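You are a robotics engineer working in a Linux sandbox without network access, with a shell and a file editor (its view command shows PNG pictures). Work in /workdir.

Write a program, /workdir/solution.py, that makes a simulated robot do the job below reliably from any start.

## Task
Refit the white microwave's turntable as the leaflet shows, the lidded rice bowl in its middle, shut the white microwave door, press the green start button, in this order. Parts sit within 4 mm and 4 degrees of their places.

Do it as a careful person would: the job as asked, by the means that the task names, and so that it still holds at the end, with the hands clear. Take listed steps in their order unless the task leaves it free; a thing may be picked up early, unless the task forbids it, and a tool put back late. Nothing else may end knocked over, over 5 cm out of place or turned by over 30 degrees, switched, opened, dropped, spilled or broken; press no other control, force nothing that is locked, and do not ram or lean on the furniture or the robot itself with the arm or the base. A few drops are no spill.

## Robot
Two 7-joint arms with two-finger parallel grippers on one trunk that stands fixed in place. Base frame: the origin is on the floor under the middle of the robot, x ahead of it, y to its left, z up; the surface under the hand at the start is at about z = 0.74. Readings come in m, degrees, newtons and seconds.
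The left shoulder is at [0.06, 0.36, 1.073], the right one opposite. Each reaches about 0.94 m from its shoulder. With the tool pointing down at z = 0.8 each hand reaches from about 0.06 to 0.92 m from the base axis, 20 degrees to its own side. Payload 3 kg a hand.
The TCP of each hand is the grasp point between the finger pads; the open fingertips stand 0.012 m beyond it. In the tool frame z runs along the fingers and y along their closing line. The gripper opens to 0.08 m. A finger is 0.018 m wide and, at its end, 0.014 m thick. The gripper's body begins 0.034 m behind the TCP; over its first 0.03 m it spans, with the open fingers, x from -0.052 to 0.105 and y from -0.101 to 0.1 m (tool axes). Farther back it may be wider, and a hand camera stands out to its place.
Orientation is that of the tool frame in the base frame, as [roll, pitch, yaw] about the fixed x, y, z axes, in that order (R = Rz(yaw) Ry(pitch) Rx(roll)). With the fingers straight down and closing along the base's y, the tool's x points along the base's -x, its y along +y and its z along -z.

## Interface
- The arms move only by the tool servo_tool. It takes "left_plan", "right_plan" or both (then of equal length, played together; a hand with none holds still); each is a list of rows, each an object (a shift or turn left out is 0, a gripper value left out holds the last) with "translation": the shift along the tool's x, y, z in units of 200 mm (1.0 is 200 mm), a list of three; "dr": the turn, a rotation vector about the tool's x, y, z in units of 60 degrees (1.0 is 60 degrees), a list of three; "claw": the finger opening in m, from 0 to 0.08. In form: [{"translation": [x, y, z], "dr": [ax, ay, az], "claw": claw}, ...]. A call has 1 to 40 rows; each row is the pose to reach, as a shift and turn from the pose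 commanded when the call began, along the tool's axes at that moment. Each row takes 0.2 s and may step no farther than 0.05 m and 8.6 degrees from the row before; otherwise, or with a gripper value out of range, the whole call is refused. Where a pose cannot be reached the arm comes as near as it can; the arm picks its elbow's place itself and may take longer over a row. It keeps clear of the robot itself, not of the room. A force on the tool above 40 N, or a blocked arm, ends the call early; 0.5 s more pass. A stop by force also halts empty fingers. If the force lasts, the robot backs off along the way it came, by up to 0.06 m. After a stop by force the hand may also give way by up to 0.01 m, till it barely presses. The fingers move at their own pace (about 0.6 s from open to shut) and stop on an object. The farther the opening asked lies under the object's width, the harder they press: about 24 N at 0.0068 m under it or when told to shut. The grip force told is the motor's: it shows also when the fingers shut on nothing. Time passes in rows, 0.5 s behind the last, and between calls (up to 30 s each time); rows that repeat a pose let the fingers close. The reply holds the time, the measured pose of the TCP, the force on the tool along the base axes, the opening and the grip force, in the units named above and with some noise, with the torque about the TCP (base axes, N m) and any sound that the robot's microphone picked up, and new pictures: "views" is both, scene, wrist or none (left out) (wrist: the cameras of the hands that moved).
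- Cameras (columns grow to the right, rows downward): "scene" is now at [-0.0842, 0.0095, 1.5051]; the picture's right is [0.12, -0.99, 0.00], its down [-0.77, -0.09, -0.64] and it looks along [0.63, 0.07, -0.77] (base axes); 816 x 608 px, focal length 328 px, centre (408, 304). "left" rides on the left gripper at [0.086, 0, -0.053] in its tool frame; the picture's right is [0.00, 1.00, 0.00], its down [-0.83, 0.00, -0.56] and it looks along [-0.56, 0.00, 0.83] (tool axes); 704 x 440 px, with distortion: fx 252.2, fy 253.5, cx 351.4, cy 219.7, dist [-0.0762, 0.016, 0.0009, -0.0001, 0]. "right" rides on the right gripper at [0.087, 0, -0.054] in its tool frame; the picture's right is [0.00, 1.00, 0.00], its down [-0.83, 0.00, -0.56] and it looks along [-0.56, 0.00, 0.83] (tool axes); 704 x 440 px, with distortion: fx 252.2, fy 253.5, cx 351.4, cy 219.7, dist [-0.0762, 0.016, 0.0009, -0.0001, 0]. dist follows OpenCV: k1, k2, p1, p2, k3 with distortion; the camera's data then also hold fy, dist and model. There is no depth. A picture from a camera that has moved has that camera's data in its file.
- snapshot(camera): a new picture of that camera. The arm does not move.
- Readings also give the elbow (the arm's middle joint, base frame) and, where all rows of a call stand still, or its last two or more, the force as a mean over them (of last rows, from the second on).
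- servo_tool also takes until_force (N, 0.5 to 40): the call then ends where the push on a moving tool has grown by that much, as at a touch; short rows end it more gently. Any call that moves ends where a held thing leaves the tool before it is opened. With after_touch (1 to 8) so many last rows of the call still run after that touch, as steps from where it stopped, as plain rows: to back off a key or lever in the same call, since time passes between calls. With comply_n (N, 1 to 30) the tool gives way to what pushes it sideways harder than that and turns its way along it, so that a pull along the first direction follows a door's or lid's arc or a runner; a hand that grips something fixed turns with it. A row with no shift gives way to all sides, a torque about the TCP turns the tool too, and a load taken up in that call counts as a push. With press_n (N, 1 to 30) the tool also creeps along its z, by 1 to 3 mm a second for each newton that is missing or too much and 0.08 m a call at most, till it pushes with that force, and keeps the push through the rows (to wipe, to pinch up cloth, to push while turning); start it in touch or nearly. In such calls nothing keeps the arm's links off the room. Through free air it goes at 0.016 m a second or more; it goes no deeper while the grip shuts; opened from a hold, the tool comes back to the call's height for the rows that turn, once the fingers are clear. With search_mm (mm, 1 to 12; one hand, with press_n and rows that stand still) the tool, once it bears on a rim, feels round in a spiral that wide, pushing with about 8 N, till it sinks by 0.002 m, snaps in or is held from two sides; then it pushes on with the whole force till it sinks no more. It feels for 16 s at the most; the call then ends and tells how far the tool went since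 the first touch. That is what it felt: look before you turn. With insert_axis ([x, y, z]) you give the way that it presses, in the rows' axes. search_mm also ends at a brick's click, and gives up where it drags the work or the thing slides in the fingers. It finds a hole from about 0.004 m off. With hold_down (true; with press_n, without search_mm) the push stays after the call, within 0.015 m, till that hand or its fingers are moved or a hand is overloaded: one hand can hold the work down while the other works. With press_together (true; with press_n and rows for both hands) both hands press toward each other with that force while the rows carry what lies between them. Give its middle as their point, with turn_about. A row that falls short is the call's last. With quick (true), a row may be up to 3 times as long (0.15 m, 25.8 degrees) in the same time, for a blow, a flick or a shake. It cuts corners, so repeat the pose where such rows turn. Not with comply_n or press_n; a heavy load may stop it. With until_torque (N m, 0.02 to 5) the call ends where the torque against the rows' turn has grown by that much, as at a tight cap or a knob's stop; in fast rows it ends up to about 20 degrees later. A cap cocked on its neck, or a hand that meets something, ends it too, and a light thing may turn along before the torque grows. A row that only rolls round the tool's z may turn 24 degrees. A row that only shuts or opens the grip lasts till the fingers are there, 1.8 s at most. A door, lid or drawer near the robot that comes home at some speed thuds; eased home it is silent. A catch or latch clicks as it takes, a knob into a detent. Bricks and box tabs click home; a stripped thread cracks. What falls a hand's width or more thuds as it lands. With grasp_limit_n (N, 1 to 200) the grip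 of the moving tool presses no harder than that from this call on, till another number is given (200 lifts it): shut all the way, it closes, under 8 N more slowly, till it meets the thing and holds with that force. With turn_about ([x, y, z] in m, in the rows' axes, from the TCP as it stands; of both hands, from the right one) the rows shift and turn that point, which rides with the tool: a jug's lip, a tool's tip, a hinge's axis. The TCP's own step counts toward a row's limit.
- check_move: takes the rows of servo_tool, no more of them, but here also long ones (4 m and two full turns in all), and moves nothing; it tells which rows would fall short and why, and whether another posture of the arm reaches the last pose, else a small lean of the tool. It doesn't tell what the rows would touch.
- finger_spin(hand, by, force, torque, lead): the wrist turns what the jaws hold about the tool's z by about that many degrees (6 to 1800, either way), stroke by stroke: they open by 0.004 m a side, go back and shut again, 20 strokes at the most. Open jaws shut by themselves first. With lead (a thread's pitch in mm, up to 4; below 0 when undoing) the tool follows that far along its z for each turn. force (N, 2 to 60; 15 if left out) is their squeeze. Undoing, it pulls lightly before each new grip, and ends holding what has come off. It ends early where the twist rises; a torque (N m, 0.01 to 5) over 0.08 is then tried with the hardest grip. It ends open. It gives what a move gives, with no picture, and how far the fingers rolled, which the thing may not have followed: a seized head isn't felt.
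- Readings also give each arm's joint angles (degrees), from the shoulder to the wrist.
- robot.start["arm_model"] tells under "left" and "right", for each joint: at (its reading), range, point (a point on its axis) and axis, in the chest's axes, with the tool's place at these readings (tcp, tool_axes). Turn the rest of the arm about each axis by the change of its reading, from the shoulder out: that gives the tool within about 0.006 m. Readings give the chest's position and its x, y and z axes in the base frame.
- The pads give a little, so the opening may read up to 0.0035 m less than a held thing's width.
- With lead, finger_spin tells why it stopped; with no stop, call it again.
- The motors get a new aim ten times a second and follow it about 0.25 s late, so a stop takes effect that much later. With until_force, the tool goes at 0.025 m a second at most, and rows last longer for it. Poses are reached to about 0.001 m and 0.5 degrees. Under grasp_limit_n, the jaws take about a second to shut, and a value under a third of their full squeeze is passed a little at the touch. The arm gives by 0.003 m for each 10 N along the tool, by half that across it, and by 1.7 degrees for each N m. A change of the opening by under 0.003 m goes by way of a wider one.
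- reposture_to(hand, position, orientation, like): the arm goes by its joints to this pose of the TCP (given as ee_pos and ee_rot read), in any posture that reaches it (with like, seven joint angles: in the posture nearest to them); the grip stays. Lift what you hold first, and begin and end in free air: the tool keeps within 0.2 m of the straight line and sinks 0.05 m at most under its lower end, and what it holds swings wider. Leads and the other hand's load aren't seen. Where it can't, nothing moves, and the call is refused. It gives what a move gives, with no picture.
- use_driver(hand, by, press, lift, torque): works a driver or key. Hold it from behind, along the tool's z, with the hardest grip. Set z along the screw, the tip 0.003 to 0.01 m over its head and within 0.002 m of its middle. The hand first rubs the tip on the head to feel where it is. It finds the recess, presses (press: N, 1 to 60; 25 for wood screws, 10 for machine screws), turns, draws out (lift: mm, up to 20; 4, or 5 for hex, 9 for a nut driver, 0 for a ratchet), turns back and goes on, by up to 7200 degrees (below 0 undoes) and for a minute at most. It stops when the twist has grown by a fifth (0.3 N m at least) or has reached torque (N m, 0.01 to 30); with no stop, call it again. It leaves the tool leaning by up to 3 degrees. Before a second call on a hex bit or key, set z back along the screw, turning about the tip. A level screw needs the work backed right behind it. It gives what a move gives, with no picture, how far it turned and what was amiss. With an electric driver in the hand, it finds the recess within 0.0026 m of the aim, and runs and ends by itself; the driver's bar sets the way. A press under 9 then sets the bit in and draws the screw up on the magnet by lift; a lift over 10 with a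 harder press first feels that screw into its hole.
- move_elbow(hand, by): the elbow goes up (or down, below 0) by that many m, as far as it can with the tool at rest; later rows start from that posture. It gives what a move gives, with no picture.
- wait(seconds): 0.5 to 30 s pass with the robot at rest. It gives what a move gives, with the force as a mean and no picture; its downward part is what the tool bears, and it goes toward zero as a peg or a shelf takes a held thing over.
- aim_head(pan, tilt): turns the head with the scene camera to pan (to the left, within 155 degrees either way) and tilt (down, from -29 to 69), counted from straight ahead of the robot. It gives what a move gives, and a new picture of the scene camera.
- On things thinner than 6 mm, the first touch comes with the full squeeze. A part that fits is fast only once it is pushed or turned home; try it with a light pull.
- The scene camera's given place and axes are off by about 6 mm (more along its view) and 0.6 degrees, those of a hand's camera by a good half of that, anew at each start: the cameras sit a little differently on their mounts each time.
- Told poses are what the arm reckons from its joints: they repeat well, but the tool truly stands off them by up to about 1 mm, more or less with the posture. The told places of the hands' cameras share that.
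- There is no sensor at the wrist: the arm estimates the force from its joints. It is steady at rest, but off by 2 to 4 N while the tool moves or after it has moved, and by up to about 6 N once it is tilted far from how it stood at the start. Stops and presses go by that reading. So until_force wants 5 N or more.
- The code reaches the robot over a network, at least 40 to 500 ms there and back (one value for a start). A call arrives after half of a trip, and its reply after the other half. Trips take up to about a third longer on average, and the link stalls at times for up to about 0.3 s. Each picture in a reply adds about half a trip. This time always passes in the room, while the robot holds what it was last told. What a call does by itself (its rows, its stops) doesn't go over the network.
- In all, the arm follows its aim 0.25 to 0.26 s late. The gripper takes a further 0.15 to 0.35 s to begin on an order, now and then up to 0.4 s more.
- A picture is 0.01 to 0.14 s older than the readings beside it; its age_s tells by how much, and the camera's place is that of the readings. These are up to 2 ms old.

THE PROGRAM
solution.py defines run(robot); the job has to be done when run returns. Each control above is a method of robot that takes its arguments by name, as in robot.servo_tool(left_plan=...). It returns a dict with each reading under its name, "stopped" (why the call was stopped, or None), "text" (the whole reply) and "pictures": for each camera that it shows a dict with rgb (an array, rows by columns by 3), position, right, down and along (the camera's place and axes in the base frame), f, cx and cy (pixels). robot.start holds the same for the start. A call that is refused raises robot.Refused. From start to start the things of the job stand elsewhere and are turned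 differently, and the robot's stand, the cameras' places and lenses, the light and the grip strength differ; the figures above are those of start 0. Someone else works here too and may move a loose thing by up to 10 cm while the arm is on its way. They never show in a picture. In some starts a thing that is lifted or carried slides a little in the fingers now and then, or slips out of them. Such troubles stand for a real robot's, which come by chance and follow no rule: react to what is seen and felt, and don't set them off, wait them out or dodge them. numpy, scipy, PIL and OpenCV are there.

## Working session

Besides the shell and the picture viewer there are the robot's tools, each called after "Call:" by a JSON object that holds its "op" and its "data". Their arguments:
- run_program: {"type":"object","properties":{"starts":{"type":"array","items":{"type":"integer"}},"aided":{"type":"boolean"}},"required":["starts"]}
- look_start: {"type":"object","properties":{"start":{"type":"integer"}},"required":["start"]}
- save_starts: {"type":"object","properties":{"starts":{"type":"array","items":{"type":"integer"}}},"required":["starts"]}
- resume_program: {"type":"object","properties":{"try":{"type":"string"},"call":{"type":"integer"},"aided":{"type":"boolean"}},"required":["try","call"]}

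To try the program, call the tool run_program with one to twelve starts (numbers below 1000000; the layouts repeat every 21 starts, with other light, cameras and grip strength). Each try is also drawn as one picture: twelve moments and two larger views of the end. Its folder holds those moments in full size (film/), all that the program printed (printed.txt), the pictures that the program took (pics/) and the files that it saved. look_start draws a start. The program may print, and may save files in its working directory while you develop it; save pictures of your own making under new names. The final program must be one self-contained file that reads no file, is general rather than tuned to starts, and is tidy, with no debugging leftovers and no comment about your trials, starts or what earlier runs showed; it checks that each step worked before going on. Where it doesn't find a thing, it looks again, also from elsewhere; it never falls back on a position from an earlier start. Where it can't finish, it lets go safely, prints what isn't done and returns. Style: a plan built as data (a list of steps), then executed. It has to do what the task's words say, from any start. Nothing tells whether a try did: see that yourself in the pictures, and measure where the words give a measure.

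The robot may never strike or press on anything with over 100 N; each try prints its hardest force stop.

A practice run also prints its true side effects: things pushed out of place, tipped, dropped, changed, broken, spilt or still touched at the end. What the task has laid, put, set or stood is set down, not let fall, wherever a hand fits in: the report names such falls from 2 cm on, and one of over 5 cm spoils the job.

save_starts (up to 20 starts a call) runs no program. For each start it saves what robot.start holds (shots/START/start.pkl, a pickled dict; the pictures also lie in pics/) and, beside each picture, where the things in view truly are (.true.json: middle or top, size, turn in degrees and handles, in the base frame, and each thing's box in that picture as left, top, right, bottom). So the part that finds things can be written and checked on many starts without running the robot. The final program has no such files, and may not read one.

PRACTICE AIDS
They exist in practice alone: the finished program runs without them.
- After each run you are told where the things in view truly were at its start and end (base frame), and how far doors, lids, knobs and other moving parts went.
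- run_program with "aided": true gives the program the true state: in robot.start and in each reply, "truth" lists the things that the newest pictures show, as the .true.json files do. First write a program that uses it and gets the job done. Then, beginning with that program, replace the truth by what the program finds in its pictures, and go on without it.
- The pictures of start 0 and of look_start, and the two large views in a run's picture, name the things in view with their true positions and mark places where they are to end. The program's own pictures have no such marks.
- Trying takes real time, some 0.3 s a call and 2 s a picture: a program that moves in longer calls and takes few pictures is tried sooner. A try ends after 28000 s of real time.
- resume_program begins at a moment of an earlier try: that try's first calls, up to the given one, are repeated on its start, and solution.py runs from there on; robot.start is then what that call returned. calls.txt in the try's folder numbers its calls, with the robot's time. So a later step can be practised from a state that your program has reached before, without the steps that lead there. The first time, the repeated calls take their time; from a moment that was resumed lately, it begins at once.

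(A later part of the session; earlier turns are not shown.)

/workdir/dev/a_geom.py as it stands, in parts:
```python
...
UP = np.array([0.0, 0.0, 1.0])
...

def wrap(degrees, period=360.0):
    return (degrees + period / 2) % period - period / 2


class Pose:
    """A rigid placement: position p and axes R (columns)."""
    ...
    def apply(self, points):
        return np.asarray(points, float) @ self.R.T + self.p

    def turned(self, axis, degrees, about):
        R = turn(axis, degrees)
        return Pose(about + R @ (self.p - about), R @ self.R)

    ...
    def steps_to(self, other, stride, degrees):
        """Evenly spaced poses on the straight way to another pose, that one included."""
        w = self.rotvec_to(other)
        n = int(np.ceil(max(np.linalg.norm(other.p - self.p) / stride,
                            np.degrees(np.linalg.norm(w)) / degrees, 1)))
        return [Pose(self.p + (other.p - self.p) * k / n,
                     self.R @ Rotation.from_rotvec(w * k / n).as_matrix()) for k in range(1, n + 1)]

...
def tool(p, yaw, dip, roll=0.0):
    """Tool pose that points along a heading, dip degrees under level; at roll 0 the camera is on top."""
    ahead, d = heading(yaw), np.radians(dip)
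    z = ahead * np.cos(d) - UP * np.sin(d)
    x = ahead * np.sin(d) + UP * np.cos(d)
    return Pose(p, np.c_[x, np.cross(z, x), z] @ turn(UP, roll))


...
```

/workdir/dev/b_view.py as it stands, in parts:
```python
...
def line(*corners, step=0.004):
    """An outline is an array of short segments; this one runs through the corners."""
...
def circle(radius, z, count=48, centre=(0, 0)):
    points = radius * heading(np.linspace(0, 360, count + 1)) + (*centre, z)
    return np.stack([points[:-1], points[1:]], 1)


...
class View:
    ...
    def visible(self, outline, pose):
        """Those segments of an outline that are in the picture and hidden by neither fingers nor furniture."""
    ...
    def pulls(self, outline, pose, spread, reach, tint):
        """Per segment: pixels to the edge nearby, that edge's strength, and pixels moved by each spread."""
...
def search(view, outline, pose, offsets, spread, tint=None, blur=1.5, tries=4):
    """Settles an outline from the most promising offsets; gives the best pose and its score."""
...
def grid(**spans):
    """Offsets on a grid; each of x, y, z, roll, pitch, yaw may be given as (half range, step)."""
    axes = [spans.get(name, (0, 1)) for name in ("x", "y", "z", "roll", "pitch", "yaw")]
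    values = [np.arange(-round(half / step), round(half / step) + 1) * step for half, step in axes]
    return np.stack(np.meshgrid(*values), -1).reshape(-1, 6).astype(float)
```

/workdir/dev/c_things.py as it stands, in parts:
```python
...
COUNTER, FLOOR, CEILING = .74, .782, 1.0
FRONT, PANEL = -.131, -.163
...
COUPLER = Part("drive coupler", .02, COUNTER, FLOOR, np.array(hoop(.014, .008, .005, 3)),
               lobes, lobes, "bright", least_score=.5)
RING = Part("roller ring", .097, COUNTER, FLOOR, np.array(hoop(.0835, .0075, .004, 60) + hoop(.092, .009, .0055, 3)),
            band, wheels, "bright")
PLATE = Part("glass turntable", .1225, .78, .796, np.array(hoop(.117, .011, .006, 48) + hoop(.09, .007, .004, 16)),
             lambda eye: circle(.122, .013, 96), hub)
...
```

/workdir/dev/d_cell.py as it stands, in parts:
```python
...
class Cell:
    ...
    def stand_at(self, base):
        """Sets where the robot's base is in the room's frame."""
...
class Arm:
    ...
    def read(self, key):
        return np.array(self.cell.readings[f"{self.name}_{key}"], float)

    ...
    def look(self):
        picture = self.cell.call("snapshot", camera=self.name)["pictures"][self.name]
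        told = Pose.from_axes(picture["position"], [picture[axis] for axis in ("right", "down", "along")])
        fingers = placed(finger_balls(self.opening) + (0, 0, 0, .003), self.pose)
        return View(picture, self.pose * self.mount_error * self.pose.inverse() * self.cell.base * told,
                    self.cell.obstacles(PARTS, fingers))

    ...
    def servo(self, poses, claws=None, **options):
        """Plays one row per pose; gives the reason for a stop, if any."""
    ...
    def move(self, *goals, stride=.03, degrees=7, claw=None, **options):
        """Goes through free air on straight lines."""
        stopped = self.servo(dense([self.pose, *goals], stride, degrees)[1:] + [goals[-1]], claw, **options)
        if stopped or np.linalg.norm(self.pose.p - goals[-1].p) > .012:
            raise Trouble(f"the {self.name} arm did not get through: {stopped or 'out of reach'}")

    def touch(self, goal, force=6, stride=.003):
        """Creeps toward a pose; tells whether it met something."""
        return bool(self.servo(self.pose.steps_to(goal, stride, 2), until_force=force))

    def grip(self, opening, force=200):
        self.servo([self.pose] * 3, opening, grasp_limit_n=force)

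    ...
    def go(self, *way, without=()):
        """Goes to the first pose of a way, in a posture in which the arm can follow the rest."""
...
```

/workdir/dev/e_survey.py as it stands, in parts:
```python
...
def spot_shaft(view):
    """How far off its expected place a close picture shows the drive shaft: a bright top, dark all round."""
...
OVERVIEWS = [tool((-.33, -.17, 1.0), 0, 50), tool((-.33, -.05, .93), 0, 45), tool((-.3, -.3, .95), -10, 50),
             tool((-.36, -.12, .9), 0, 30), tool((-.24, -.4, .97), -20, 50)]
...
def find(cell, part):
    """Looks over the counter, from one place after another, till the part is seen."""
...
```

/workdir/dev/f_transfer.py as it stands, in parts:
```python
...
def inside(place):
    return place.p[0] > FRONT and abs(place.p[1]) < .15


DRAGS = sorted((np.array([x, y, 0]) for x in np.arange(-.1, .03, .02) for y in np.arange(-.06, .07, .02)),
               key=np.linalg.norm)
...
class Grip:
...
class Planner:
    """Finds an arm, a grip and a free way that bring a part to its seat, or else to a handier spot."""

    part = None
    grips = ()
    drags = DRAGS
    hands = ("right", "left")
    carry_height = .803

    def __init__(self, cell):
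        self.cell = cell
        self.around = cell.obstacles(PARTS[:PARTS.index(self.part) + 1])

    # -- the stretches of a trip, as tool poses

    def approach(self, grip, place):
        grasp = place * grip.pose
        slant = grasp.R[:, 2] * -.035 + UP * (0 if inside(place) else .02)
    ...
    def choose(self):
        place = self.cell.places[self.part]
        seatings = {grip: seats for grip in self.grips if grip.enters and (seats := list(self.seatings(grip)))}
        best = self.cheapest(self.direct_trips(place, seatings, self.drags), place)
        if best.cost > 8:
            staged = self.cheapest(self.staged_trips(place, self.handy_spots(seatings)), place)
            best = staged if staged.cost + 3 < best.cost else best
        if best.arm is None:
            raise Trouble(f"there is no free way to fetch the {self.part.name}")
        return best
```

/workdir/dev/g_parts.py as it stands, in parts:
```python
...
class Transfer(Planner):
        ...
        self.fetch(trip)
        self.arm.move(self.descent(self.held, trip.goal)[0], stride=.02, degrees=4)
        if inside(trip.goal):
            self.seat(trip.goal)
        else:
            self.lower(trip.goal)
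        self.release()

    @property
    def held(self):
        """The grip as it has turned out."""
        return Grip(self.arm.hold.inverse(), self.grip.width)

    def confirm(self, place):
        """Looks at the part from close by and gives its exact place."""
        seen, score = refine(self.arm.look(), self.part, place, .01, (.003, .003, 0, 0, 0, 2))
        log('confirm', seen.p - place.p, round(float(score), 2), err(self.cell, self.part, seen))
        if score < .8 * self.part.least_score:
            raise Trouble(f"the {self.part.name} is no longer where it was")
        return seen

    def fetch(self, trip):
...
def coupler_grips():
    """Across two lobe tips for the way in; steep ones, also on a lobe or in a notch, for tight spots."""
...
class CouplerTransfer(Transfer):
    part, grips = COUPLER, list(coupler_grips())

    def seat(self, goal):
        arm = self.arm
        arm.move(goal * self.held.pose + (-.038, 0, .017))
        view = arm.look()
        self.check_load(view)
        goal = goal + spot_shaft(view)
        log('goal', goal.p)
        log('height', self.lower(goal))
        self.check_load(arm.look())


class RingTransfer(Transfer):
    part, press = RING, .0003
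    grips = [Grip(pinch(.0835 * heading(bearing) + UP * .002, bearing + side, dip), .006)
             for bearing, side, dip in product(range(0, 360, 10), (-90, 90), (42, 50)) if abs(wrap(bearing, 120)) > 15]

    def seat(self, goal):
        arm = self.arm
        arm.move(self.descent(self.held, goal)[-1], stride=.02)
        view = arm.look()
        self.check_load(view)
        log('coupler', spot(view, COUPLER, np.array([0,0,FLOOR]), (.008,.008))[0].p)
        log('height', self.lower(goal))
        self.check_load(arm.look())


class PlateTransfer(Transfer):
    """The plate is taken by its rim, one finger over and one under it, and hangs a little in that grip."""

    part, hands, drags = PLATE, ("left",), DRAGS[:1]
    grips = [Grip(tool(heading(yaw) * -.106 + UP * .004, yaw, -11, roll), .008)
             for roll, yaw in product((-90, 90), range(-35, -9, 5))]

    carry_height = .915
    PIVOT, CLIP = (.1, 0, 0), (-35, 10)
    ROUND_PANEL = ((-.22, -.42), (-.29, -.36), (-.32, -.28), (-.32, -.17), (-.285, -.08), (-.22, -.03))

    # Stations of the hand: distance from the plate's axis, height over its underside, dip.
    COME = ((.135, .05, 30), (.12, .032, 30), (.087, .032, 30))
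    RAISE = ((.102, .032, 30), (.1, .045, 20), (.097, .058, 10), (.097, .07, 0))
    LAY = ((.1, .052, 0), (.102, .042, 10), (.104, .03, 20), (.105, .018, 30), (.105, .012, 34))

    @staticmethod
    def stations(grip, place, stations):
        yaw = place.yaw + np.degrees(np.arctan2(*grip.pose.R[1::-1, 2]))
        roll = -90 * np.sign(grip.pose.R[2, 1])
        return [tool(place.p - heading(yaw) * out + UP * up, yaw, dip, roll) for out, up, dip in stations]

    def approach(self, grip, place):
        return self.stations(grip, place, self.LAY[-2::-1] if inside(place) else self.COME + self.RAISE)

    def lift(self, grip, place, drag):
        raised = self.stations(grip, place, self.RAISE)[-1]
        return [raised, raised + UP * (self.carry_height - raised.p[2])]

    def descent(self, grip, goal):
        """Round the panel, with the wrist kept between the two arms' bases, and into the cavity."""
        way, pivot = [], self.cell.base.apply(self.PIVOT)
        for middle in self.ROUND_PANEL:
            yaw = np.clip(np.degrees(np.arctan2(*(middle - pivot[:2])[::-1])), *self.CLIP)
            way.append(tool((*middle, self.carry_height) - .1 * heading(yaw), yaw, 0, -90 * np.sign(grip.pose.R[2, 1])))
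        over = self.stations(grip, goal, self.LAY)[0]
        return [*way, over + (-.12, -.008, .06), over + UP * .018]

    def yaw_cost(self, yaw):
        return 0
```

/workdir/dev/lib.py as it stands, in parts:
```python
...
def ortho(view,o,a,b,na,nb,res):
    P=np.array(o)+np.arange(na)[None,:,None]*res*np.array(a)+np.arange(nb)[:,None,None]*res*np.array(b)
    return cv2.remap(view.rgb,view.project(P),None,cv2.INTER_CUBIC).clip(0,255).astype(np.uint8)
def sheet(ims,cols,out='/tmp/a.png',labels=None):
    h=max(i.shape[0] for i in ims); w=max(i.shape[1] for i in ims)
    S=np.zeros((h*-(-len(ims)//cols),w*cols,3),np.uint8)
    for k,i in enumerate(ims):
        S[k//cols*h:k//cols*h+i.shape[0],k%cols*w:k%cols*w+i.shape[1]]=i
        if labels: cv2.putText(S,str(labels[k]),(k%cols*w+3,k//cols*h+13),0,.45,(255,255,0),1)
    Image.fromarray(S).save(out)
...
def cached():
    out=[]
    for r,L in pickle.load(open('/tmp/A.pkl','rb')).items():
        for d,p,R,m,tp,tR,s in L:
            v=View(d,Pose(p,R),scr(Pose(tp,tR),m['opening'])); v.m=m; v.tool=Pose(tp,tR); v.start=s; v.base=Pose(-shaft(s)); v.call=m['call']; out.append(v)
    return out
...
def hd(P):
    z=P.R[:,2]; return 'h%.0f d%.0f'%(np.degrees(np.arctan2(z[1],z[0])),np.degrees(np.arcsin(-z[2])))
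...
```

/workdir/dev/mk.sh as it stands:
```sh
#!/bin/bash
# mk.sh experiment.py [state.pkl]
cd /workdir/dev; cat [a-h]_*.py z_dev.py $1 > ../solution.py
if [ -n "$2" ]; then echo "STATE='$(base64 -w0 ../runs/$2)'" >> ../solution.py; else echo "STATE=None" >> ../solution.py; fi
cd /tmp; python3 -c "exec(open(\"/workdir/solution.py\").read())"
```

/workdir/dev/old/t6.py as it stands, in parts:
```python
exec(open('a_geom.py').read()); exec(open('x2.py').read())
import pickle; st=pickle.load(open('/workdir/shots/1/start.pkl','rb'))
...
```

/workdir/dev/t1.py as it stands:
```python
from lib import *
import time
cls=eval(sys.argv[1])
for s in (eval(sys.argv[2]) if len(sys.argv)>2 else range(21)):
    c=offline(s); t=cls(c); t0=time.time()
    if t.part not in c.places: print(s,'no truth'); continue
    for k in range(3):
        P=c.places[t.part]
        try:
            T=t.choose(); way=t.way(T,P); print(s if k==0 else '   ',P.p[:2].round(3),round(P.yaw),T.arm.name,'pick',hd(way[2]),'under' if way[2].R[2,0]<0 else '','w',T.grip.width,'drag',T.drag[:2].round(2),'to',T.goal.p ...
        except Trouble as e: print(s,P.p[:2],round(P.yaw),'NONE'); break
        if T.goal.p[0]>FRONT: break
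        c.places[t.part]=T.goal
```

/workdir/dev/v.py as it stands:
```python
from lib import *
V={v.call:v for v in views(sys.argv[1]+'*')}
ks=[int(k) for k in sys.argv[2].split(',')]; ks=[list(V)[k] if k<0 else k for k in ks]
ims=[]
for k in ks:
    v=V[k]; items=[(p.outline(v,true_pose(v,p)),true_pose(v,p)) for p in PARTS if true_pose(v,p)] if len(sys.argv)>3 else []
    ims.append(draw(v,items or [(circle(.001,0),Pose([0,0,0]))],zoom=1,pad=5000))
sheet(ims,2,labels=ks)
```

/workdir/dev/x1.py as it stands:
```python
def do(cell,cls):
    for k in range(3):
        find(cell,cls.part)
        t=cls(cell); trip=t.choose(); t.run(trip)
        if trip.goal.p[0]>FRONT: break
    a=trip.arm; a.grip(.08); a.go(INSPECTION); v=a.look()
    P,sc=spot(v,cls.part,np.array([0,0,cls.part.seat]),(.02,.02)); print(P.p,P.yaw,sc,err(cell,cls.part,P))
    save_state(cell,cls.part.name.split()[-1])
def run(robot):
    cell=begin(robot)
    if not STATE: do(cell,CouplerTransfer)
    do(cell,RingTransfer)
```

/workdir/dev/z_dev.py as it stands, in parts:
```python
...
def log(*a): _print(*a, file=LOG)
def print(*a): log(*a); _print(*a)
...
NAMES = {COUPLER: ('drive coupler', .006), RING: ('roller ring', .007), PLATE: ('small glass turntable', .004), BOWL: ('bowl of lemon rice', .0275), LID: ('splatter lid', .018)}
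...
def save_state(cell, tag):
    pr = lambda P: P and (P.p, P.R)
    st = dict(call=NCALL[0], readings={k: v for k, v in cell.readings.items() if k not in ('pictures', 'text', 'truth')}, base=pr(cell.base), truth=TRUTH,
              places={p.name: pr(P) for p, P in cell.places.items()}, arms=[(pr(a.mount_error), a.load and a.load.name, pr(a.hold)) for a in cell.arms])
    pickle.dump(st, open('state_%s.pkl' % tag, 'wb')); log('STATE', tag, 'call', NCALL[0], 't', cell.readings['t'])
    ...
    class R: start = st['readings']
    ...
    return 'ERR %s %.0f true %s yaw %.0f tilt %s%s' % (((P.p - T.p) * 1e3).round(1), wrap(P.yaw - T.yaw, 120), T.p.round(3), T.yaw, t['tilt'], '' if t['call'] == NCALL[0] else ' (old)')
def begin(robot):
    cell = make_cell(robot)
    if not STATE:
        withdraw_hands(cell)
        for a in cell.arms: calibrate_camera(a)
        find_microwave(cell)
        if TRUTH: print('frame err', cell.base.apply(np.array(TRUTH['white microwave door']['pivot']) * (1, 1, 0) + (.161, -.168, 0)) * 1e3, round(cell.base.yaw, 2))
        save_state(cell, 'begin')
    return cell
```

```bash
cd /workdir/dev; python3 - <<'E'
s=open('g_parts.py').read()
a=s.index("class PlateTransfer")
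s=s[:a]+'''class PlateTransfer(Transfer):
    """The plate is taken by its rim, one finger over and one under it, and hangs a little in that grip."""

    part, hands, drags, carry_height = PLATE, ("right",), DRAGS[:1], .915
    grips = [Grip(tool(heading(yaw) * -.106 + UP * .004, yaw, -11, 90), .008) for yaw in range(-180, 180, 4)]

    # Stations of the hand: distance from the plate's axis, height over its underside, dip.
    COME = ((.135, .05, 30), (.12, .032, 30), (.087, .032, 30))
    RAISE = ((.102, .032, 30), (.1, .045, 20), (.097, .058, 10), (.097, .07, 0))
    LAY = ((.1, .052, 0), (.102, .042, 10), (.104, .03, 20), (.105, .018, 30), (.105, .012, 34))
    ROUND_PANEL = ((-.22, -.42), (-.29, -.36), (-.32, -.28), (-.32, -.17), (-.285, -.08), (-.22, -.03))

    @staticmethod
    def stations(grip, place, stations):
        yaw = (place * grip.pose).heading
        return [tool(place.p - heading(yaw) * out + UP * up, yaw, dip, 90) for out, up, dip in stations]

    def approach(self, grip, place):
        return self.stations(grip, place, self.LAY[-2::-1] if inside(place) else self.COME + self.RAISE)

    def lift(self, grip, place, drag):
        raised = self.stations(grip, place, self.RAISE)[-1]
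        return [raised, raised + UP * (self.carry_height - raised.p[2])]

    def descent(self, grip, goal):
        """Round the panel, with the wrist kept between the two arms' bases, and into the cavity."""
        way, between = [], self.cell.base.apply((.1, .05, 0))
        for x, y in self.ROUND_PANEL:
            yaw = bearing((x, y, 0) - between)
            way.append(tool((x, y, self.carry_height) - .1 * heading(yaw), yaw, 0, 90))
        over = self.stations(grip, goal, self.LAY)[0]
        return [*way, over + (-.12, -.008, .06), over + UP * .018]

    def yaw_cost(self, yaw):
        return 0
'''
s=s.replace('''    def seat(self, goal):
        arm = self.arm
        arm.move(goal * self.held.pose + (-.038, 0, .017))''','''    def yaw_cost(self, yaw):
        """The lobes are to lie between the plate's studs, and the plate comes in a little turned."""
        return (wrap(yaw - self.cell.places[PLATE].yaw - 25, 120) / 10) ** 2 + abs(yaw) / 400

    def seat(self, goal):
        arm = self.arm
        arm.move(goal * self.held.pose + (-.038, 0, .017))''').replace('''        goal = goal + spot_shaft(view)
        log('goal', goal.p)
''','''        self.cell.stand_at(self.cell.base + -spot_shaft(view))
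        log('frame', frame_err(self.cell))
''').replace("heading(bearing) + UP * .002, bearing + side","heading(at) + UP * .002, at + side").replace("for bearing, side, dip","for at, side, dip").replace("wrap(bearing, 120)","wrap(at, 120)")
open('g_parts.py','w').write(s)
s=open('a_geom.py').read()
s=s.replace('''def wrap(''','''def bearing(vector):
    return np.degrees(np.arctan2(vector[1], vector[0]))


def wrap(''').replace('''    @property
    def tilt(self):''','''    @property
    def heading(self):
        return bearing(self.R[:, 2])

    @property
    def tilt(self):''')
open('a_geom.py','w').write(s)
s=open('z_dev.py').read()
s=s.replace("def begin(robot):","def frame_err(cell):\n    return TRUTH and ((cell.base.apply(np.array(TRUTH['white microwave door']['pivot']) * (1, 1, 0) + (.161, -.168, 0)) * 1e3).round(1), round(cell.base.yaw, 2))\ndef begin(robot):")
s=s.replace("if TRUTH: print('frame err', cell.base.apply(np.array(TRUTH['white microwave door']['pivot']) * (1, 1, 0) + (.161, -.168, 0)) * 1e3, round(cell.base.yaw, 2))","log('frame', frame_err(cell))")
open('z_dev.py','w').write(s)
E
python3 t1.py CouplerTransfer '(1,3)'; python3 t1.py RingTransfer '(1,3)';  python3 t1.py PlateTransfer '(1,3)'; ./mk.sh x1.py
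```

```text
1 [-0.202 -0.036] 4 right pick h4 d70 under w 0.0086 drag [0. 0.] to [-0.3  -0.28] -40 h-40 d70 cost 6.6 [0.029] gap 11.6 4.5 22s
    [-0.3  -0.28] -40 left pick h80 d40  w 0.0337 drag [0. 0.] to [0. 0.] -100 h20 d40 cost 4.2 [0.01] gap 21.6 5.7 24s
3 [-0.172 -0.082] -2 right pick h-20 d83 under w 0.03 drag [0. 0.] to [-0.34 -0.28] 20 h2 d83 cost 9.8 [0.04] gap 9.8 6.0 17s
    [-0.34 -0.28] 20 left pick h20 d40  w 0.0337 drag [0. 0.] to [0. 0.] 20 h20 d40 cost 3.8 [0.01] gap 22.5 5.7 18s
1 [-0.24   0.072] 6 right pick h76 d42  w 0.006 drag [ 0.   -0.04] to [0. 0.] -20 h50 d42 cost 5.3 [0.026] gap 8.2 5.7 6s
3 [-0.261  0.068] 12 right pick h72 d42  w 0.006 drag [ 0.   -0.04] to [0. 0.] -10 h50 d42 cost 4.8 [0.027] gap 8.2 5.7 7s
1 [-0.093 -0.451] -3 right pick h-23 d30  w 0.008 drag [0. 0.] to [0. 0.] 20 h-0 d30 cost 8.2 [0.026] gap 6.1 46.8 18s
3 [-0.111 -0.461] -7 right pick h-27 d30  w 0.008 drag [0. 0.] to [0. 0.] 20 h-0 d30 cost 8.2 [0.036] gap 6.1 46.8 11s
```

```bash
cd /workdir/dev; python3 - <<'E'
s=open('f_transfer.py').read()
s=s.replace("    carry_height = .803\n","    carry_height = .803\n    fair_cost = np.inf      # above this, a stop on the counter for a new grip is considered\n").replace("if best.cost > 8:","if best.cost > self.fair_cost:")
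open('f_transfer.py','w').write(s)
s=open('g_parts.py').read()
s=s.replace("part, grips = COUPLER, list(coupler_grips())","part, grips, fair_cost = COUPLER, list(coupler_grips()), 8").replace("part, press = RING, .0003","part, press, fair_cost = RING, .0003, 12")
open('g_parts.py','w').write(s)
E
./mk.sh x1.py
```

```text
(no output)
```

Call:
{"op": "run_program", "data": {"starts": [1,3], "aided": true}}

```text
start 1: the program crashed; ended at 54 s after 21 calls; force stops 0; side effects: none; picture: runs/022_start1/film.png
truly, at the start (base frame, m): roller ring middle [0.495, 0.232, 0.747], turned -84.0 degrees; small glass turntable middle [0.638, -0.291, 0.784], turned -93.0 degrees; bowl of lemon rice middle [0.442, 0.026, 0.767], turned -90.0 degrees; splatter lid middle [0.544, -0.112, 0.758], turned -93.0 degrees; drive coupler middle [0.533, 0.124, 0.746], turned -86.0 degrees; white microwave door middle [0.402, 0.315, 0.89], turned to 90.0 degrees (shut 0.0, open 90.0); green start button middle [0.566, -0.085, 0.812], slid to -0.0 (shut 0.0, open 0.003); turntable leaflet middle [0.766, 0.098, 1.153], turned -93.0 degrees; white microwave time dial middle [0.559, -0.063, 0.89], turned to 0.0 degrees (shut 0.0, open 300.0); red stop button middle [0.566, -0.041, 0.812], slid to -0.0 (shut 0.0, open 0.003); drying stand middle [0.638, -0.291, 0.76], turned -93.0 degrees
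truly, at the end (base frame, m): roller ring middle [0.495, 0.232, 0.747], turned -84.0 degrees; bowl of lemon rice middle [0.442, 0.026, 0.767], turned -90.0 degrees; splatter lid middle [0.544, -0.112, 0.758], turned -93.0 degrees; drive coupler middle [0.533, 0.124, 0.746], turned -86.0 degrees; white microwave door middle [0.402, 0.315, 0.89], turned to 90.0 degrees (shut 0.0, open 90.0); green start button middle [0.566, -0.085, 0.812], slid to -0.0 (shut 0.0, open 0.003); turntable drive shaft middle [0.731, 0.16, 0.787], turned to 0.0 degrees (shut 0.0, open 90.0); turntable leaflet middle [0.766, 0.098, 1.153], turned -93.0 degrees
truly, parts that move: white microwave door turns from 0 (shut) to 90 (open) degrees: 90 at the start, 90 to 90 on the way, 90 at the end; green start button slides from 0 (shut) to 3 (open) mm: -0 at the start, -0 to -0 on the way, -0 at the end; white microwave time dial turns from 0 (shut) to 300 (open) degrees: 0 at the start, 0 to 0 on the way, 0 at the end; red stop button slides from 0 (shut) to 3 (open) mm: -0 at the start, -0 to -0 on the way, -0 at the end; turntable drive shaft turns from 0 (shut) to 90 (open) degrees: 0 at the start, 0 to 0 on the way, 0 at the end
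Traceback (most recent call last):
  File "solution.py", line 1232, in run
    if not STATE: do(cell,CouplerTransfer)
                  ~~^^^^^^^^^^^^^^^^^^^^^^
  File "solution.py", line 1225, in do
    t=cls(cell); trip=t.choose(); t.run(trip)
                                  ~~~~~^^^^^^
  File "solution.py", line 1007, in run
    self.fetch(trip)
    ~~~~~~~~~~^^^^^^
  File "solution.py", line 1036, in fetch
    place = self.cell.places[part] = self.confirm(place)
                                     ~~~~~~~~~~~~^^^^^^^
  File "solution.py", line 1025, in confirm
    raise Trouble(f"the {self.part.name} is no longer where it was")
<run_path>.Trouble: the drive coupler is no longer where it was

start 3: the program ran to its end; ended at 251 s after 109 calls; force stops 0; side effects: none; picture: runs/022_start3/film.png
truly, at the start (base frame, m): roller ring middle [0.524, 0.179, 0.747], turned -78.0 degrees; small glass turntable middle [0.67, -0.351, 0.784], turned -97.0 degrees; bowl of lemon rice middle [0.492, -0.024, 0.767], turned -90.0 degrees; splatter lid middle [0.589, -0.165, 0.758], turned -97.0 degrees; drive coupler middle [0.613, 0.028, 0.746], turned -92.0 degrees; white microwave door middle [0.452, 0.265, 0.89], turned to 90.0 degrees (shut 0.0, open 90.0); green start button middle [0.616, -0.135, 0.812], slid to -0.0 (shut 0.0, open 0.003); white microwave time dial middle [0.609, -0.113, 0.89], turned to 0.0 degrees (shut 0.0, open 300.0); turntable leaflet middle [0.767, 0.055, 1.153], turned -90.0 degrees; red stop button middle [0.616, -0.091, 0.812], slid to -0.0 (shut 0.0, open 0.003); drying stand middle [0.67, -0.351, 0.76], turned -97.0 degrees
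truly, at the end (base frame, m): roller ring middle [0.785, 0.111, 0.789], turned -100.0 degrees; bowl of lemon rice middle [0.492, -0.024, 0.767], turned -90.0 degrees; splatter lid middle [0.589, -0.165, 0.758], turned -97.0 degrees; drive coupler middle [0.784, 0.111, 0.789], turned -70.0 degrees; white microwave door middle [0.452, 0.265, 0.89], turned to 90.0 degrees (shut 0.0, open 90.0); red stop button middle [0.616, -0.091, 0.812], slid to -0.0 (shut 0.0, open 0.003); turntable leaflet middle [0.767, 0.055, 1.153], turned -90.0 degrees
truly, parts that move: white microwave door turns from 0 (shut) to 90 (open) degrees: 90 at the start, 90 to 90 on the way, 90 at the end; green start button slides from 0 (shut) to 3 (open) mm: -0 at the start, -0 to -0 on the way, -0 at the end; white microwave time dial turns from 0 (shut) to 300 (open) degrees: 0 at the start, 0 to 0 on the way, 0 at the end; red stop button slides from 0 (shut) to 3 (open) mm: -0 at the start, -0 to -0 on the way, -0 at the end; turntable drive shaft turns from 0 (shut) to 90 (open) degrees: 0 at the start, -0.3 to 0 on the way, -0.3 at the end
[ 0.002  -0.0002  0.782 ] 19.80053720996051 0.5337342664185498 ERR [ 2.3  2.2 -1.1] -1 true [-0.    -0.002  0.783] yaw 20 tilt 0
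[0.0006 0.0012 0.782 ] -9.959738879808098 0.5697277281029771 ERR [ 0.1  1.5 -0.1] -0 true [ 0.001 -0.     0.782] yaw -10 tilt 0
```

```bash
cd /workdir/dev; grep -v '^  #' ../runs/022_start1/log.txt; echo;  grep -v '^  #' ../runs/022_start3/log.txt; python3 v.py 022_start1 -2,-1 t
```

```text
frame (array([-1.7,  1.4,  0.1]), np.float64(0.32))
STATE begin call 10 t 22.8
survey drive coupler [-0.2041 -0.0358  0.74  ] 5 0.75 ERR [-0.5  0.3 -0.1] 1 true [-0.204 -0.036  0.74 ] yaw 4 tilt 0
survey roller ring [-0.2431  0.0713  0.74  ] 7 0.62 ERR [-1.  -0.2 -0.1] 0 true [-0.242  0.072  0.74 ] yaw 6 tilt 0
survey glass turntable [-0.0944 -0.4493  0.78  ] -4 0.48 ERR [-2.1  0.9 -0.1] -1 true [-0.092 -0.45   0.78 ] yaw -3 tilt 0
survey rice bowl [-0.2909 -0.1341  0.74  ] 0 0.79 ERR [-0.9  0.1  0.4] -0 true [-0.29  -0.134  0.74 ] yaw 0 tilt 0
survey lid [-0.1897 -0.2723  0.74  ] 0 0.75 ERR [-2.5 -0.6 -0.1] 3 true [-0.187 -0.272  0.74 ] yaw -3 tilt 0
confirm [ 0.001  -0.0006  0.    ] 0.69 ERR [ 0.5 -0.3 -0.1] 1 true [-0.204 -0.036  0.74 ] yaw 4 tilt 0
confirm [0.0001 0.0004 0.    ] 0.38 ERR [ 0.7  0.1 -0.1] -2 true [-0.204 -0.036  0.74 ] yaw 4 tilt 0

frame (array([-2.1,  0.2,  0.1]), np.float64(0.33))
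STATE begin call 13 t 27.2
survey drive coupler [-0.1733 -0.0801  0.74  ] -2 0.75 ERR [ 0.4  2.5 -0.1] -0 true [-0.174 -0.083  0.74 ] yaw -2 tilt 0
survey roller ring [-0.2638  0.0691  0.74  ] 13 0.69 ERR [-0.4  2.2 -0.1] 0 true [-0.263  0.067  0.74 ] yaw 12 tilt 0
survey glass turntable [-0.1107 -0.4578  0.78  ] -6 0.55 ERR [-0.2  3.6 -0.1] 1 true [-0.111 -0.461  0.78 ] yaw -7 tilt 0
survey rice bowl [-0.2906 -0.1337  0.74  ] 0 0.79 ERR [-0.2  1.8  0.4] -0 true [-0.29  -0.135  0.74 ] yaw 0 tilt 0
survey lid [-0.1932 -0.275   0.74  ] 0 0.75 ERR [-0.6  0.9 -0.1] 7 true [-0.193 -0.276  0.74 ] yaw -7 tilt 0
confirm [-0.0005 -0.0032  0.    ] 0.82 ERR [-0.2 -0.6 -0.1] 0 true [-0.174 -0.083  0.74 ] yaw -2 tilt 0
confirm [0.0007 0.0002 0.    ] 0.73 ERR [ 0.6 -0.4 -0.1] 0 true [-0.174 -0.083  0.74 ] yaw -2 tilt 0
load [-0.0025  0.0027  0.0012] tilt 1.2 0.53 ERR [-0.2 -0.2  0.3] -2 true [-0.176 -0.081  0.804] yaw 1 tilt 1
survey drive coupler [-0.3391 -0.2786  0.74  ] 21 0.57 ERR [ 0.2  1.5 -0.1] -1 true [-0.339 -0.28   0.74 ] yaw 21 tilt 0
survey roller ring [-0.2639  0.0689  0.74  ] 13 0.69 ERR [-0.5  2.1 -0.1] 0 true [-0.263  0.067  0.74 ] yaw 12 tilt 0
survey glass turntable [-0.1107 -0.4578  0.78  ] -6 0.55 ERR [-0.2  3.6 -0.1] 1 true [-0.111 -0.461  0.78 ] yaw -7 tilt 0
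survey rice bowl [-0.2907 -0.1337  0.74  ] 0 0.79 ERR [-0.3  1.8  0.4] -0 true [-0.29  -0.135  0.74 ] yaw 0 tilt 0
survey lid [-0.1933 -0.275   0.74  ] 0 0.75 ERR [-0.7  0.9 -0.1] 7 true [-0.193 -0.276  0.74 ] yaw -7 tilt 0
confirm [0.0003 0.0008 0.    ] 0.83 ERR [ 0.5  2.3 -0.1] 0 true [-0.339 -0.28   0.74 ] yaw 21 tilt 0
confirm [ 0.0001 -0.0004  0.    ] 0.81 ERR [ 0.6  1.9 -0.1] 1 true [-0.339 -0.28   0.74 ] yaw 21 tilt 0
load [-0.0004  0.0013 -0.0001] tilt 0.1 0.47 ERR [ 0.5  2.6 -0.6] -1 true [-0.339 -0.279  0.803] yaw 21 tilt 1
load [-0.0002 -0.001  -0.0001] tilt 0.5 0.59 ERR [ 0.1  1.4 -0.6] 1 true [-0.038 -0.002  0.8  ] yaw 20 tilt 1
frame (array([ 0.5, -2. ,  0.1]), np.float64(0.33))
height 0.0003154009627341914
load [0.0004 0.001  0.0008] tilt 0.5 0.86 ERR [0.4 1.8 0. ] 0 true [-0.    -0.002  0.783] yaw 20 tilt 1
[ 0.002  -0.0002  0.782 ] 19.80053720996051 0.5337342664185498 ERR [ 2.3  2.2 -1.1] -1 true [-0.    -0.002  0.783] yaw 20 tilt 0
STATE coupler call 67 t 158.8
survey roller ring [-0.2614  0.0666  0.74  ] 13 0.69 ERR [-0.6  1.9 -0.1] 0 true [-0.261  0.065  0.74 ] yaw 12 tilt 0
survey glass turntable [-0.1079 -0.4602  0.78  ] -7 0.54 ERR [ 0.   3.4 -0.1] -0 true [-0.108 -0.464  0.78 ] yaw -7 tilt 0
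survey rice bowl [-0.2881 -0.1361  0.74  ] 0 0.79 ERR [-0.3  1.6  0.4] -0 true [-0.288 -0.138  0.74 ] yaw 0 tilt 0
survey lid [-0.1907 -0.2774  0.74  ] 0 0.77 ERR [-0.7  0.6 -0.1] 7 true [-0.19  -0.278  0.74 ] yaw -7 tilt 0
confirm [-0.0007 -0.0021  0.    ] 0.66 ERR [-1.3 -0.2 -0.1] 0 true [-0.261  0.065  0.74 ] yaw 12 tilt 0
confirm [0.0008 0.0005 0.    ] 0.53 ERR [-0.5  0.3 -0.1] 0 true [-0.261  0.065  0.74 ] yaw 12 tilt 0
load [0.0007 0.0019 0.0001] tilt 1.1 0.6 ERR [-0.8  0.9 -0.9] -0 true [-0.26   0.026  0.804] yaw 13 tilt 0
load [-0.001  -0.0008  0.0008] tilt 0.6 0.51 ERR [-1.1  0.5 -0.3] -0 true [-0.    -0.003  0.798] yaw -10 tilt 1
coupler [ 0.     -0.0024  0.782 ]
height 0.00022717360709012535
load [0.     0.0004 0.001 ] tilt 0.6 0.67 ERR [-0.7  1.1  1.1] -0 true [ 0.001 -0.     0.782] yaw -10 tilt 0
[0.0006 0.0012 0.782 ] -9.959738879808098 0.5697277281029771 ERR [ 0.1  1.5 -0.1] -0 true [ 0.001 -0.     0.782] yaw -10 tilt 0
STATE ring call 109 t 249.9
```

View /tmp/a.png

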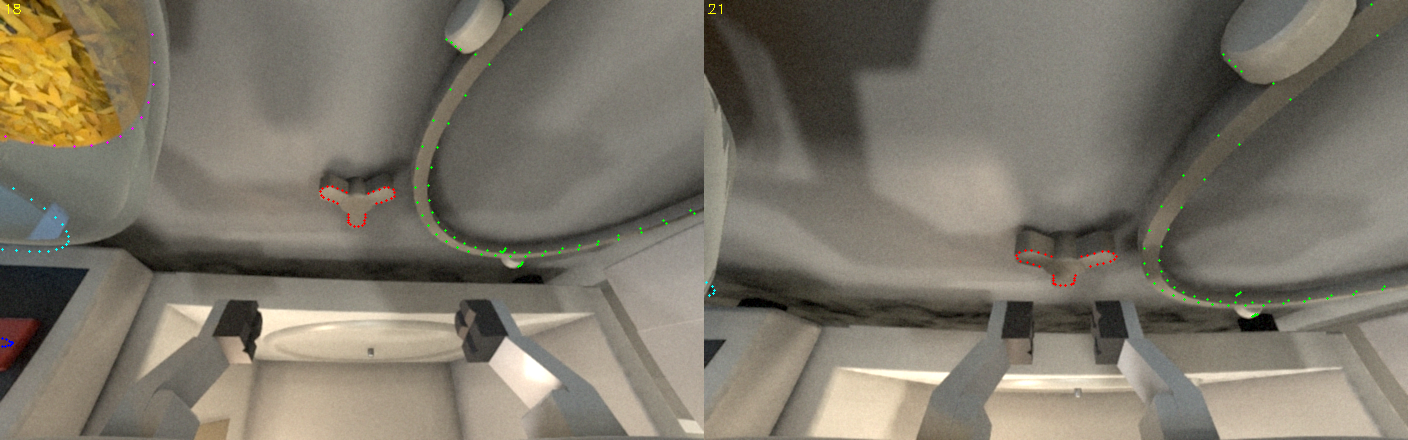

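```bash
cd /workdir/dev; ls -la /tmp/A.pkl; python3 - <<'E'
from lib import *
V=cached()
import collections
print(collections.Counter((v.m['hand'],tuple(v.tool.p.round(2)),hd(v.tool)) for v in V if v.tool.p[0]>-.2))
V=[v for v in V if v.tool.p[0]>-.2 and v.m['hand']=='right']
ims=[];lab=[]
for v in V[:12]:
    im=ortho(v,(.13,.15,FLOOR+.002),(0,-1,0),(-1,0,0),375,330,.0008); im=(255*np.clip(im/np.percentile(im,99.8),0,1)**1.5).astype(np.uint8); ims.append(im); lab.append(v.start); print(v.start,v.tool.p,(spot_shaft(v)*1e3).round(1))
sheet(ims,4,labels=lab)
E
```

```text
-rw-r--r-- 1 agent agent 43814192 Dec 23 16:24 /tmp/A.pkl
Counter({('left', (np.float64(-0.13), np.float64(0.0), np.float64(0.86)), 'h-0 d20'): 2, ('right', (np.float64(-0.13), np.float64(-0.0), np.float64(0.86)), 'h0 d20'): 2, ('right', (np.float64(-0.13), np.float64(-0.0), np.float64(0.86)), 'h-1 d20'): 1, ('right', (np.float64(-0.01), np.float64(-0.0), np.float64(0.81)), 'h-1 d30'): 1, ('left', (np.float64(-0.13), np.float64(-0.0), np.float64(0.86)), 'h-1 d20'): 1, ('left', (np.float64(-0.08), np.float64(-0.0), np.float64(0.83)), 'h-16 d30'): 1, ('left', (np.float64(-0.18), np.float64(-0.46), np.float64(0.91)), 'h-21 d45'): 1, ('right', (np.float64(-0.13), np.float64(0.0), np.float64(0.86)), 'h-0 d20'): 1, ('right', (np.float64(-0.18), np.float64(-0.45), np.float64(0.91)), 'h-20 d45'): 1, ('right', (np.float64(-0.11), np.float64(-0.44), np.float64(0.91)), 'h-20 d45'): 1, ('left', (np.float64(-0.11), np.float64(-0.44), np.float64(0.91)), 'h-20 d45'): 1})
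3 [-0.1302 -0.0018  0.8607] [-2.4  0.8  0. ]
3 [-0.0102 -0.0039  0.8149] [-1.2  0.8  0. ]
14 [-0.1293  0.0002  0.8597] [-0.6 -1.2  0. ]
14 [-0.1846 -0.4521  0.9101] [-8. -8.  0.]
15 [-0.1314 -0.002   0.8597] [-0.2 -0.4  0. ]
15 [-0.1062 -0.4405  0.9101] [-8. -8.  0.]
6 [-0.131  -0.0004  0.8594] [0.  0.8 0. ]<stdin>:8: RuntimeWarning: invalid value encountered in divide
<stdin>:8: RuntimeWarning: invalid value encountered in cast
```

View /tmp/a.png

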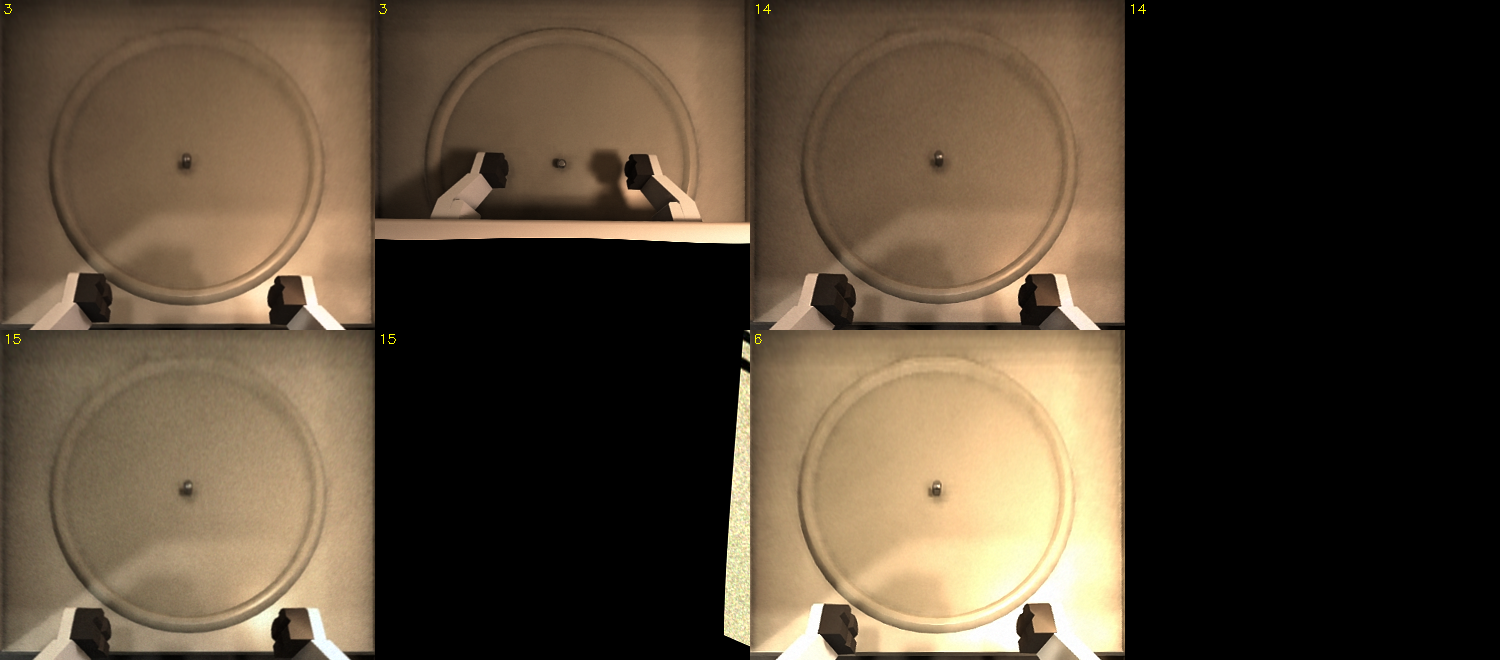

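```bash
cd /workdir/dev; python3 - <<'E'
from lib import *
V=[v for v in cached() if abs(v.tool.p[0]+.13)<.01 and abs(v.tool.p[1])<.02]
for r,z in ((.1095,.784),(.110,.784),(.1085,.785),(.109,.783)):
    print(r,z,[(v.start,v.m['hand'][0],(P.p[:2]*1e3).round(1).tolist(),round(float(s),2)) for v in V for P,s in [search(v,v.visible(circle(r,z,96),Pose((0,0,0))),Pose((0,0,0)),grid(x=(.006,.001),y=(.006,.001)),(.004,.004,0,0,0,0))]])
print([(v.start,v.m['hand'][0],(spot_shaft(v)[:2]*1e3).round(1).tolist()) for v in V])
E
```

```text
0.1095 0.784 [(3, 'r', [-4.7, -0.3], 0.66), (3, 'l', [-5.4, 3.2], 0.67), (14, 'r', [-1.7, -3.5], 0.63), (14, 'l', [-5.8, -2.5], 0.67), (15, 'r', [-1.3, -2.6], 0.63), (15, 'l', [-2.4, -3.9], 0.62), (6, 'r', [-1.8, -1.3], 0.75)]
0.11 0.784 [(3, 'r', [-4.3, 0.6], 0.65), (3, 'l', [-4.9, 3.6], 0.68), (14, 'r', [-1.5, -3.8], 0.61), (14, 'l', [-5.2, -2.5], 0.68), (15, 'r', [-1.8, -2.1], 0.61), (15, 'l', [-3.5, -2.0], 0.57), (6, 'r', [-1.5, -1.5], 0.73)]
0.1085 0.785 [(3, 'r', [-4.2, -1.6], 0.68), (3, 'l', [-6.5, 2.6], 0.67), (14, 'r', [-2.7, -3.6], 0.62), (14, 'l', [-6.2, -5.2], 0.64), (15, 'r', [-2.3, -2.7], 0.62), (15, 'l', [-3.5, -3.9], 0.61), (6, 'r', [-2.7, -1.4], 0.75)]
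0.109 0.783 [(3, 'r', [-2.9, -1.7], 0.67), (3, 'l', [-4.4, 1.7], 0.66), (14, 'r', [-0.8, -3.9], 0.58), (14, 'l', [-4.1, -5.1], 0.67), (15, 'r', [-0.6, -3.3], 0.58), (15, 'l', [-1.2, -4.6], 0.59), (6, 'r', [-0.4, -1.8], 0.73)]
[(3, 'r', [-2.4, 0.8]), (3, 'l', [-3.0, 3.6]), (14, 'r', [-0.6, -1.2]), (14, 'l', [-4.0, -2.6]), (15, 'r', [-0.2, -0.4]), (15, 'l', [-1.2, -1.8]), (6, 'r', [0.0, 0.8])]
```

```bash
cd /workdir/dev; python3 - <<'E'
from lib import *
import collections
V=cached()
print(collections.Counter((v.m['hand'][0],tuple(v.tool.p.round(1).tolist()),round(np.degrees(np.arcsin(-v.tool.R[2,2]))/5)*5) for v in V).most_common(12))
O=[v for v in V if v.m['hand']=='right' and np.linalg.norm(v.tool.p-OVERVIEWS[0].p)<.02]
print(len(O))
Z=Pose((0,0,0))
def edges(x,ys,zs): return {'top':line((x,ys[0],zs[1]),(x,ys[1],zs[1])),'bot':line((x,ys[0],zs[0]),(x,ys[1],zs[0])),'y0':line((x,ys[0],zs[0]),(x,ys[0],zs[1])),'y1':line((x,ys[1],zs[0]),(x,ys[1],zs[1]))}
for name,E in (('panel',edges(PANEL,(-.1795,-.268),(.7705,1.003))),('mouth',edges(FRONT,(-.151,.151),(FLOOR,CEILING)))):
    for k,o in E.items():
        r=[];st=[]
        for v in O:
            g,s,J=v.pulls(o,Z,np.array([.001,.001,.001,0,0,0]),3,None); j=J[:,1 if k[0]=='y' else 2]
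            r.append(np.median((g/j)[s>.5]) if (s>.5).sum()>4 else np.nan); st.append(s.mean())
        print(name,k,np.round(r,1),round(float(np.mean(st)),2))
E
```

```text
[(('r', (-0.1, -0.0, 0.9), 20), 4), (('r', (-0.3, -0.1, 0.8), 40), 3), (('l', (-0.1, -0.0, 0.9), 20), 3), (('l', (-0.4, 0.3, 1.3), 90), 2), (('r', (-0.4, -0.5, 1.3), 90), 2), (('r', (-0.5, -0.3, 1.2), 90), 2), (('r', (-0.2, -0.3, 0.8), 35), 2), (('r', (-0.3, 0.0, 0.8), 45), 2), (('l', (-0.3, -0.1, 0.9), 10), 2), (('l', (-0.4, 0.4, 1.3), 90), 2), (('r', (-0.4, -0.3, 1.3), 90), 2), (('r', (-0.3, -0.5, 1.3), 90), 2)]
0
panel top [] nan
panel bot [] nan
panel y0 [] nan
panel y1 [] nan
mouth top [] nan
mouth bot [] nan
mouth y0 [] nan
mouth y1 [] nan
numpy/_core/fromnumeric.py:3860: RuntimeWarning: Mean of empty slice.
  return _methods._mean(a, axis=axis, dtype=dtype,
numpy/_core/_methods.py:144: RuntimeWarning: invalid value encountered in scalar divide
  ret = ret.dtype.type(ret / rcount)
```

```bash
cd /workdir/dev
python3 - <<'E'
s=open('f_transfer.py').read()
open('f_transfer.py','w').write(s)
s=open('g_parts.py').read()
s=s.replace("if score < .8 * self.part.least_score:","if score < .6 * self.part.least_score:")
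s=s.replace('''        self.cell.stand_at(self.cell.base + -spot_shaft(view))
        log('frame', frame_err(self.cell))
''','''        goal = goal + spot_shaft(view)
        log('goal', goal.p)
''')
open('g_parts.py','w').write(s)
E
cat > x2.py <<'E'
def show(cell,a,tag):
    v=a.look()
    for p in (PLATE,RING,COUPLER):
        t=TRUTH[NAMES[p][0]]
        if t['call']==NCALL[0]: log(tag,p.name,cell.base.apply(t['centre']).round(4),'yaw',t['yaw']+90,'tilt',t['tilt'],t['foot_top_z'])
    return v
def pin(cell): cell.stand_at(Pose(-(np.array(TRUTH['white microwave door']['pivot'])*(1,1,0)+(.161,-.168,0))))
def run(robot):
    cell=begin(robot); pin(cell)
    find(cell,PLATE)
    t=PlateTransfer(cell); trip=t.choose(); a=t.arm=trip.arm; g=t.grip=trip.grip; place=cell.places[PLATE]
    a.go(*t.way(trip,place),without=[PLATE])
    place=t.confirm(place)
    come=t.stations(g,place,t.COME); up=t.stations(g,place,t.RAISE)
    a.move(come[1]); t.confirm(place)
    save_state(cell,'come')
    log('touch',a.touch(come[2])); show(cell,a,'under')
    rows=come[2].steps_to(up[0],.001,1)
    a.servo(rows,np.linspace(.075,.01,len(rows))); show(cell,a,'closed')
    a.grip(0); show(cell,a,'gripped')
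    for P in up[1:]:
        a.move(P,stride=.005,degrees=2); show(cell,a,'raise')
    a.move(t.lift(g,place,0)[-1],stride=.01); show(cell,a,'high')
    save_state(cell,'high')
    D=t.descent(g,trip.goal)
    a.move(*D[:-1],stride=.015,degrees=3); show(cell,a,'gate')
    a.move(D[-1],stride=.015); show(cell,a,'over')
    save_state(cell,'over')
E
./mk.sh x2.py 022_start3/state_ring.pkl
```

```text
(no output)
```

Call:
{"op": "resume_program", "data": {"try": "022_start3", "call": 109, "aided": true}}

```text
start 3: the program ran to its end; ended at 313 s after 26 calls; force stops 0; side effects: vo plate is still touched; picture: runs/023_start3/film.png
truly, at the start (base frame, m): roller ring middle [0.524, 0.179, 0.747], turned -78.0 degrees; small glass turntable middle [0.67, -0.351, 0.784], turned -97.0 degrees; bowl of lemon rice middle [0.492, -0.024, 0.767], turned -90.0 degrees; splatter lid middle [0.589, -0.165, 0.758], turned -97.0 degrees; drive coupler middle [0.613, 0.028, 0.746], turned -92.0 degrees; white microwave door middle [0.452, 0.265, 0.89], turned to 90.0 degrees (shut 0.0, open 90.0); green start button middle [0.616, -0.135, 0.812], slid to -0.0 (shut 0.0, open 0.003); white microwave time dial middle [0.609, -0.113, 0.89], turned to 0.0 degrees (shut 0.0, open 300.0); turntable leaflet middle [0.767, 0.055, 1.153], turned -90.0 degrees; red stop button middle [0.616, -0.091, 0.812], slid to -0.0 (shut 0.0, open 0.003); drying stand middle [0.67, -0.351, 0.76], turned -97.0 degrees
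truly, at the end (base frame, m): roller ring middle [0.785, 0.111, 0.789], turned -100.0 degrees; small glass turntable middle [0.8, 0.105, 0.835], turned -73.0 degrees; bowl of lemon rice middle [0.492, -0.024, 0.767], turned -90.0 degrees; splatter lid middle [0.589, -0.165, 0.758], turned -97.0 degrees; drive coupler middle [0.784, 0.111, 0.789], turned -70.0 degrees; white microwave door middle [0.452, 0.265, 0.89], turned to 90.0 degrees (shut 0.0, open 90.0); green start button middle [0.616, -0.135, 0.812], slid to -0.0 (shut 0.0, open 0.003); red stop button middle [0.616, -0.091, 0.812], slid to -0.0 (shut 0.0, open 0.003); white microwave time dial middle [0.609, -0.113, 0.89], turned to 0.8 degrees (shut 0.0, open 300.0); turntable leaflet middle [0.767, 0.055, 1.153], turned -90.0 degrees
truly, parts that move: white microwave door turns from 0 (shut) to 90 (open) degrees: 90 at the start, 90 to 90 on the way, 90 at the end; green start button slides from 0 (shut) to 3 (open) mm: -0 at the start, -0 to -0 on the way, -0 at the end; white microwave time dial turns from 0 (shut) to 300 (open) degrees: 0 at the start, 0 to 0.8 on the way, 0.8 at the end; red stop button slides from 0 (shut) to 3 (open) mm: -0 at the start, -0 to -0 on the way, -0 at the end
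```

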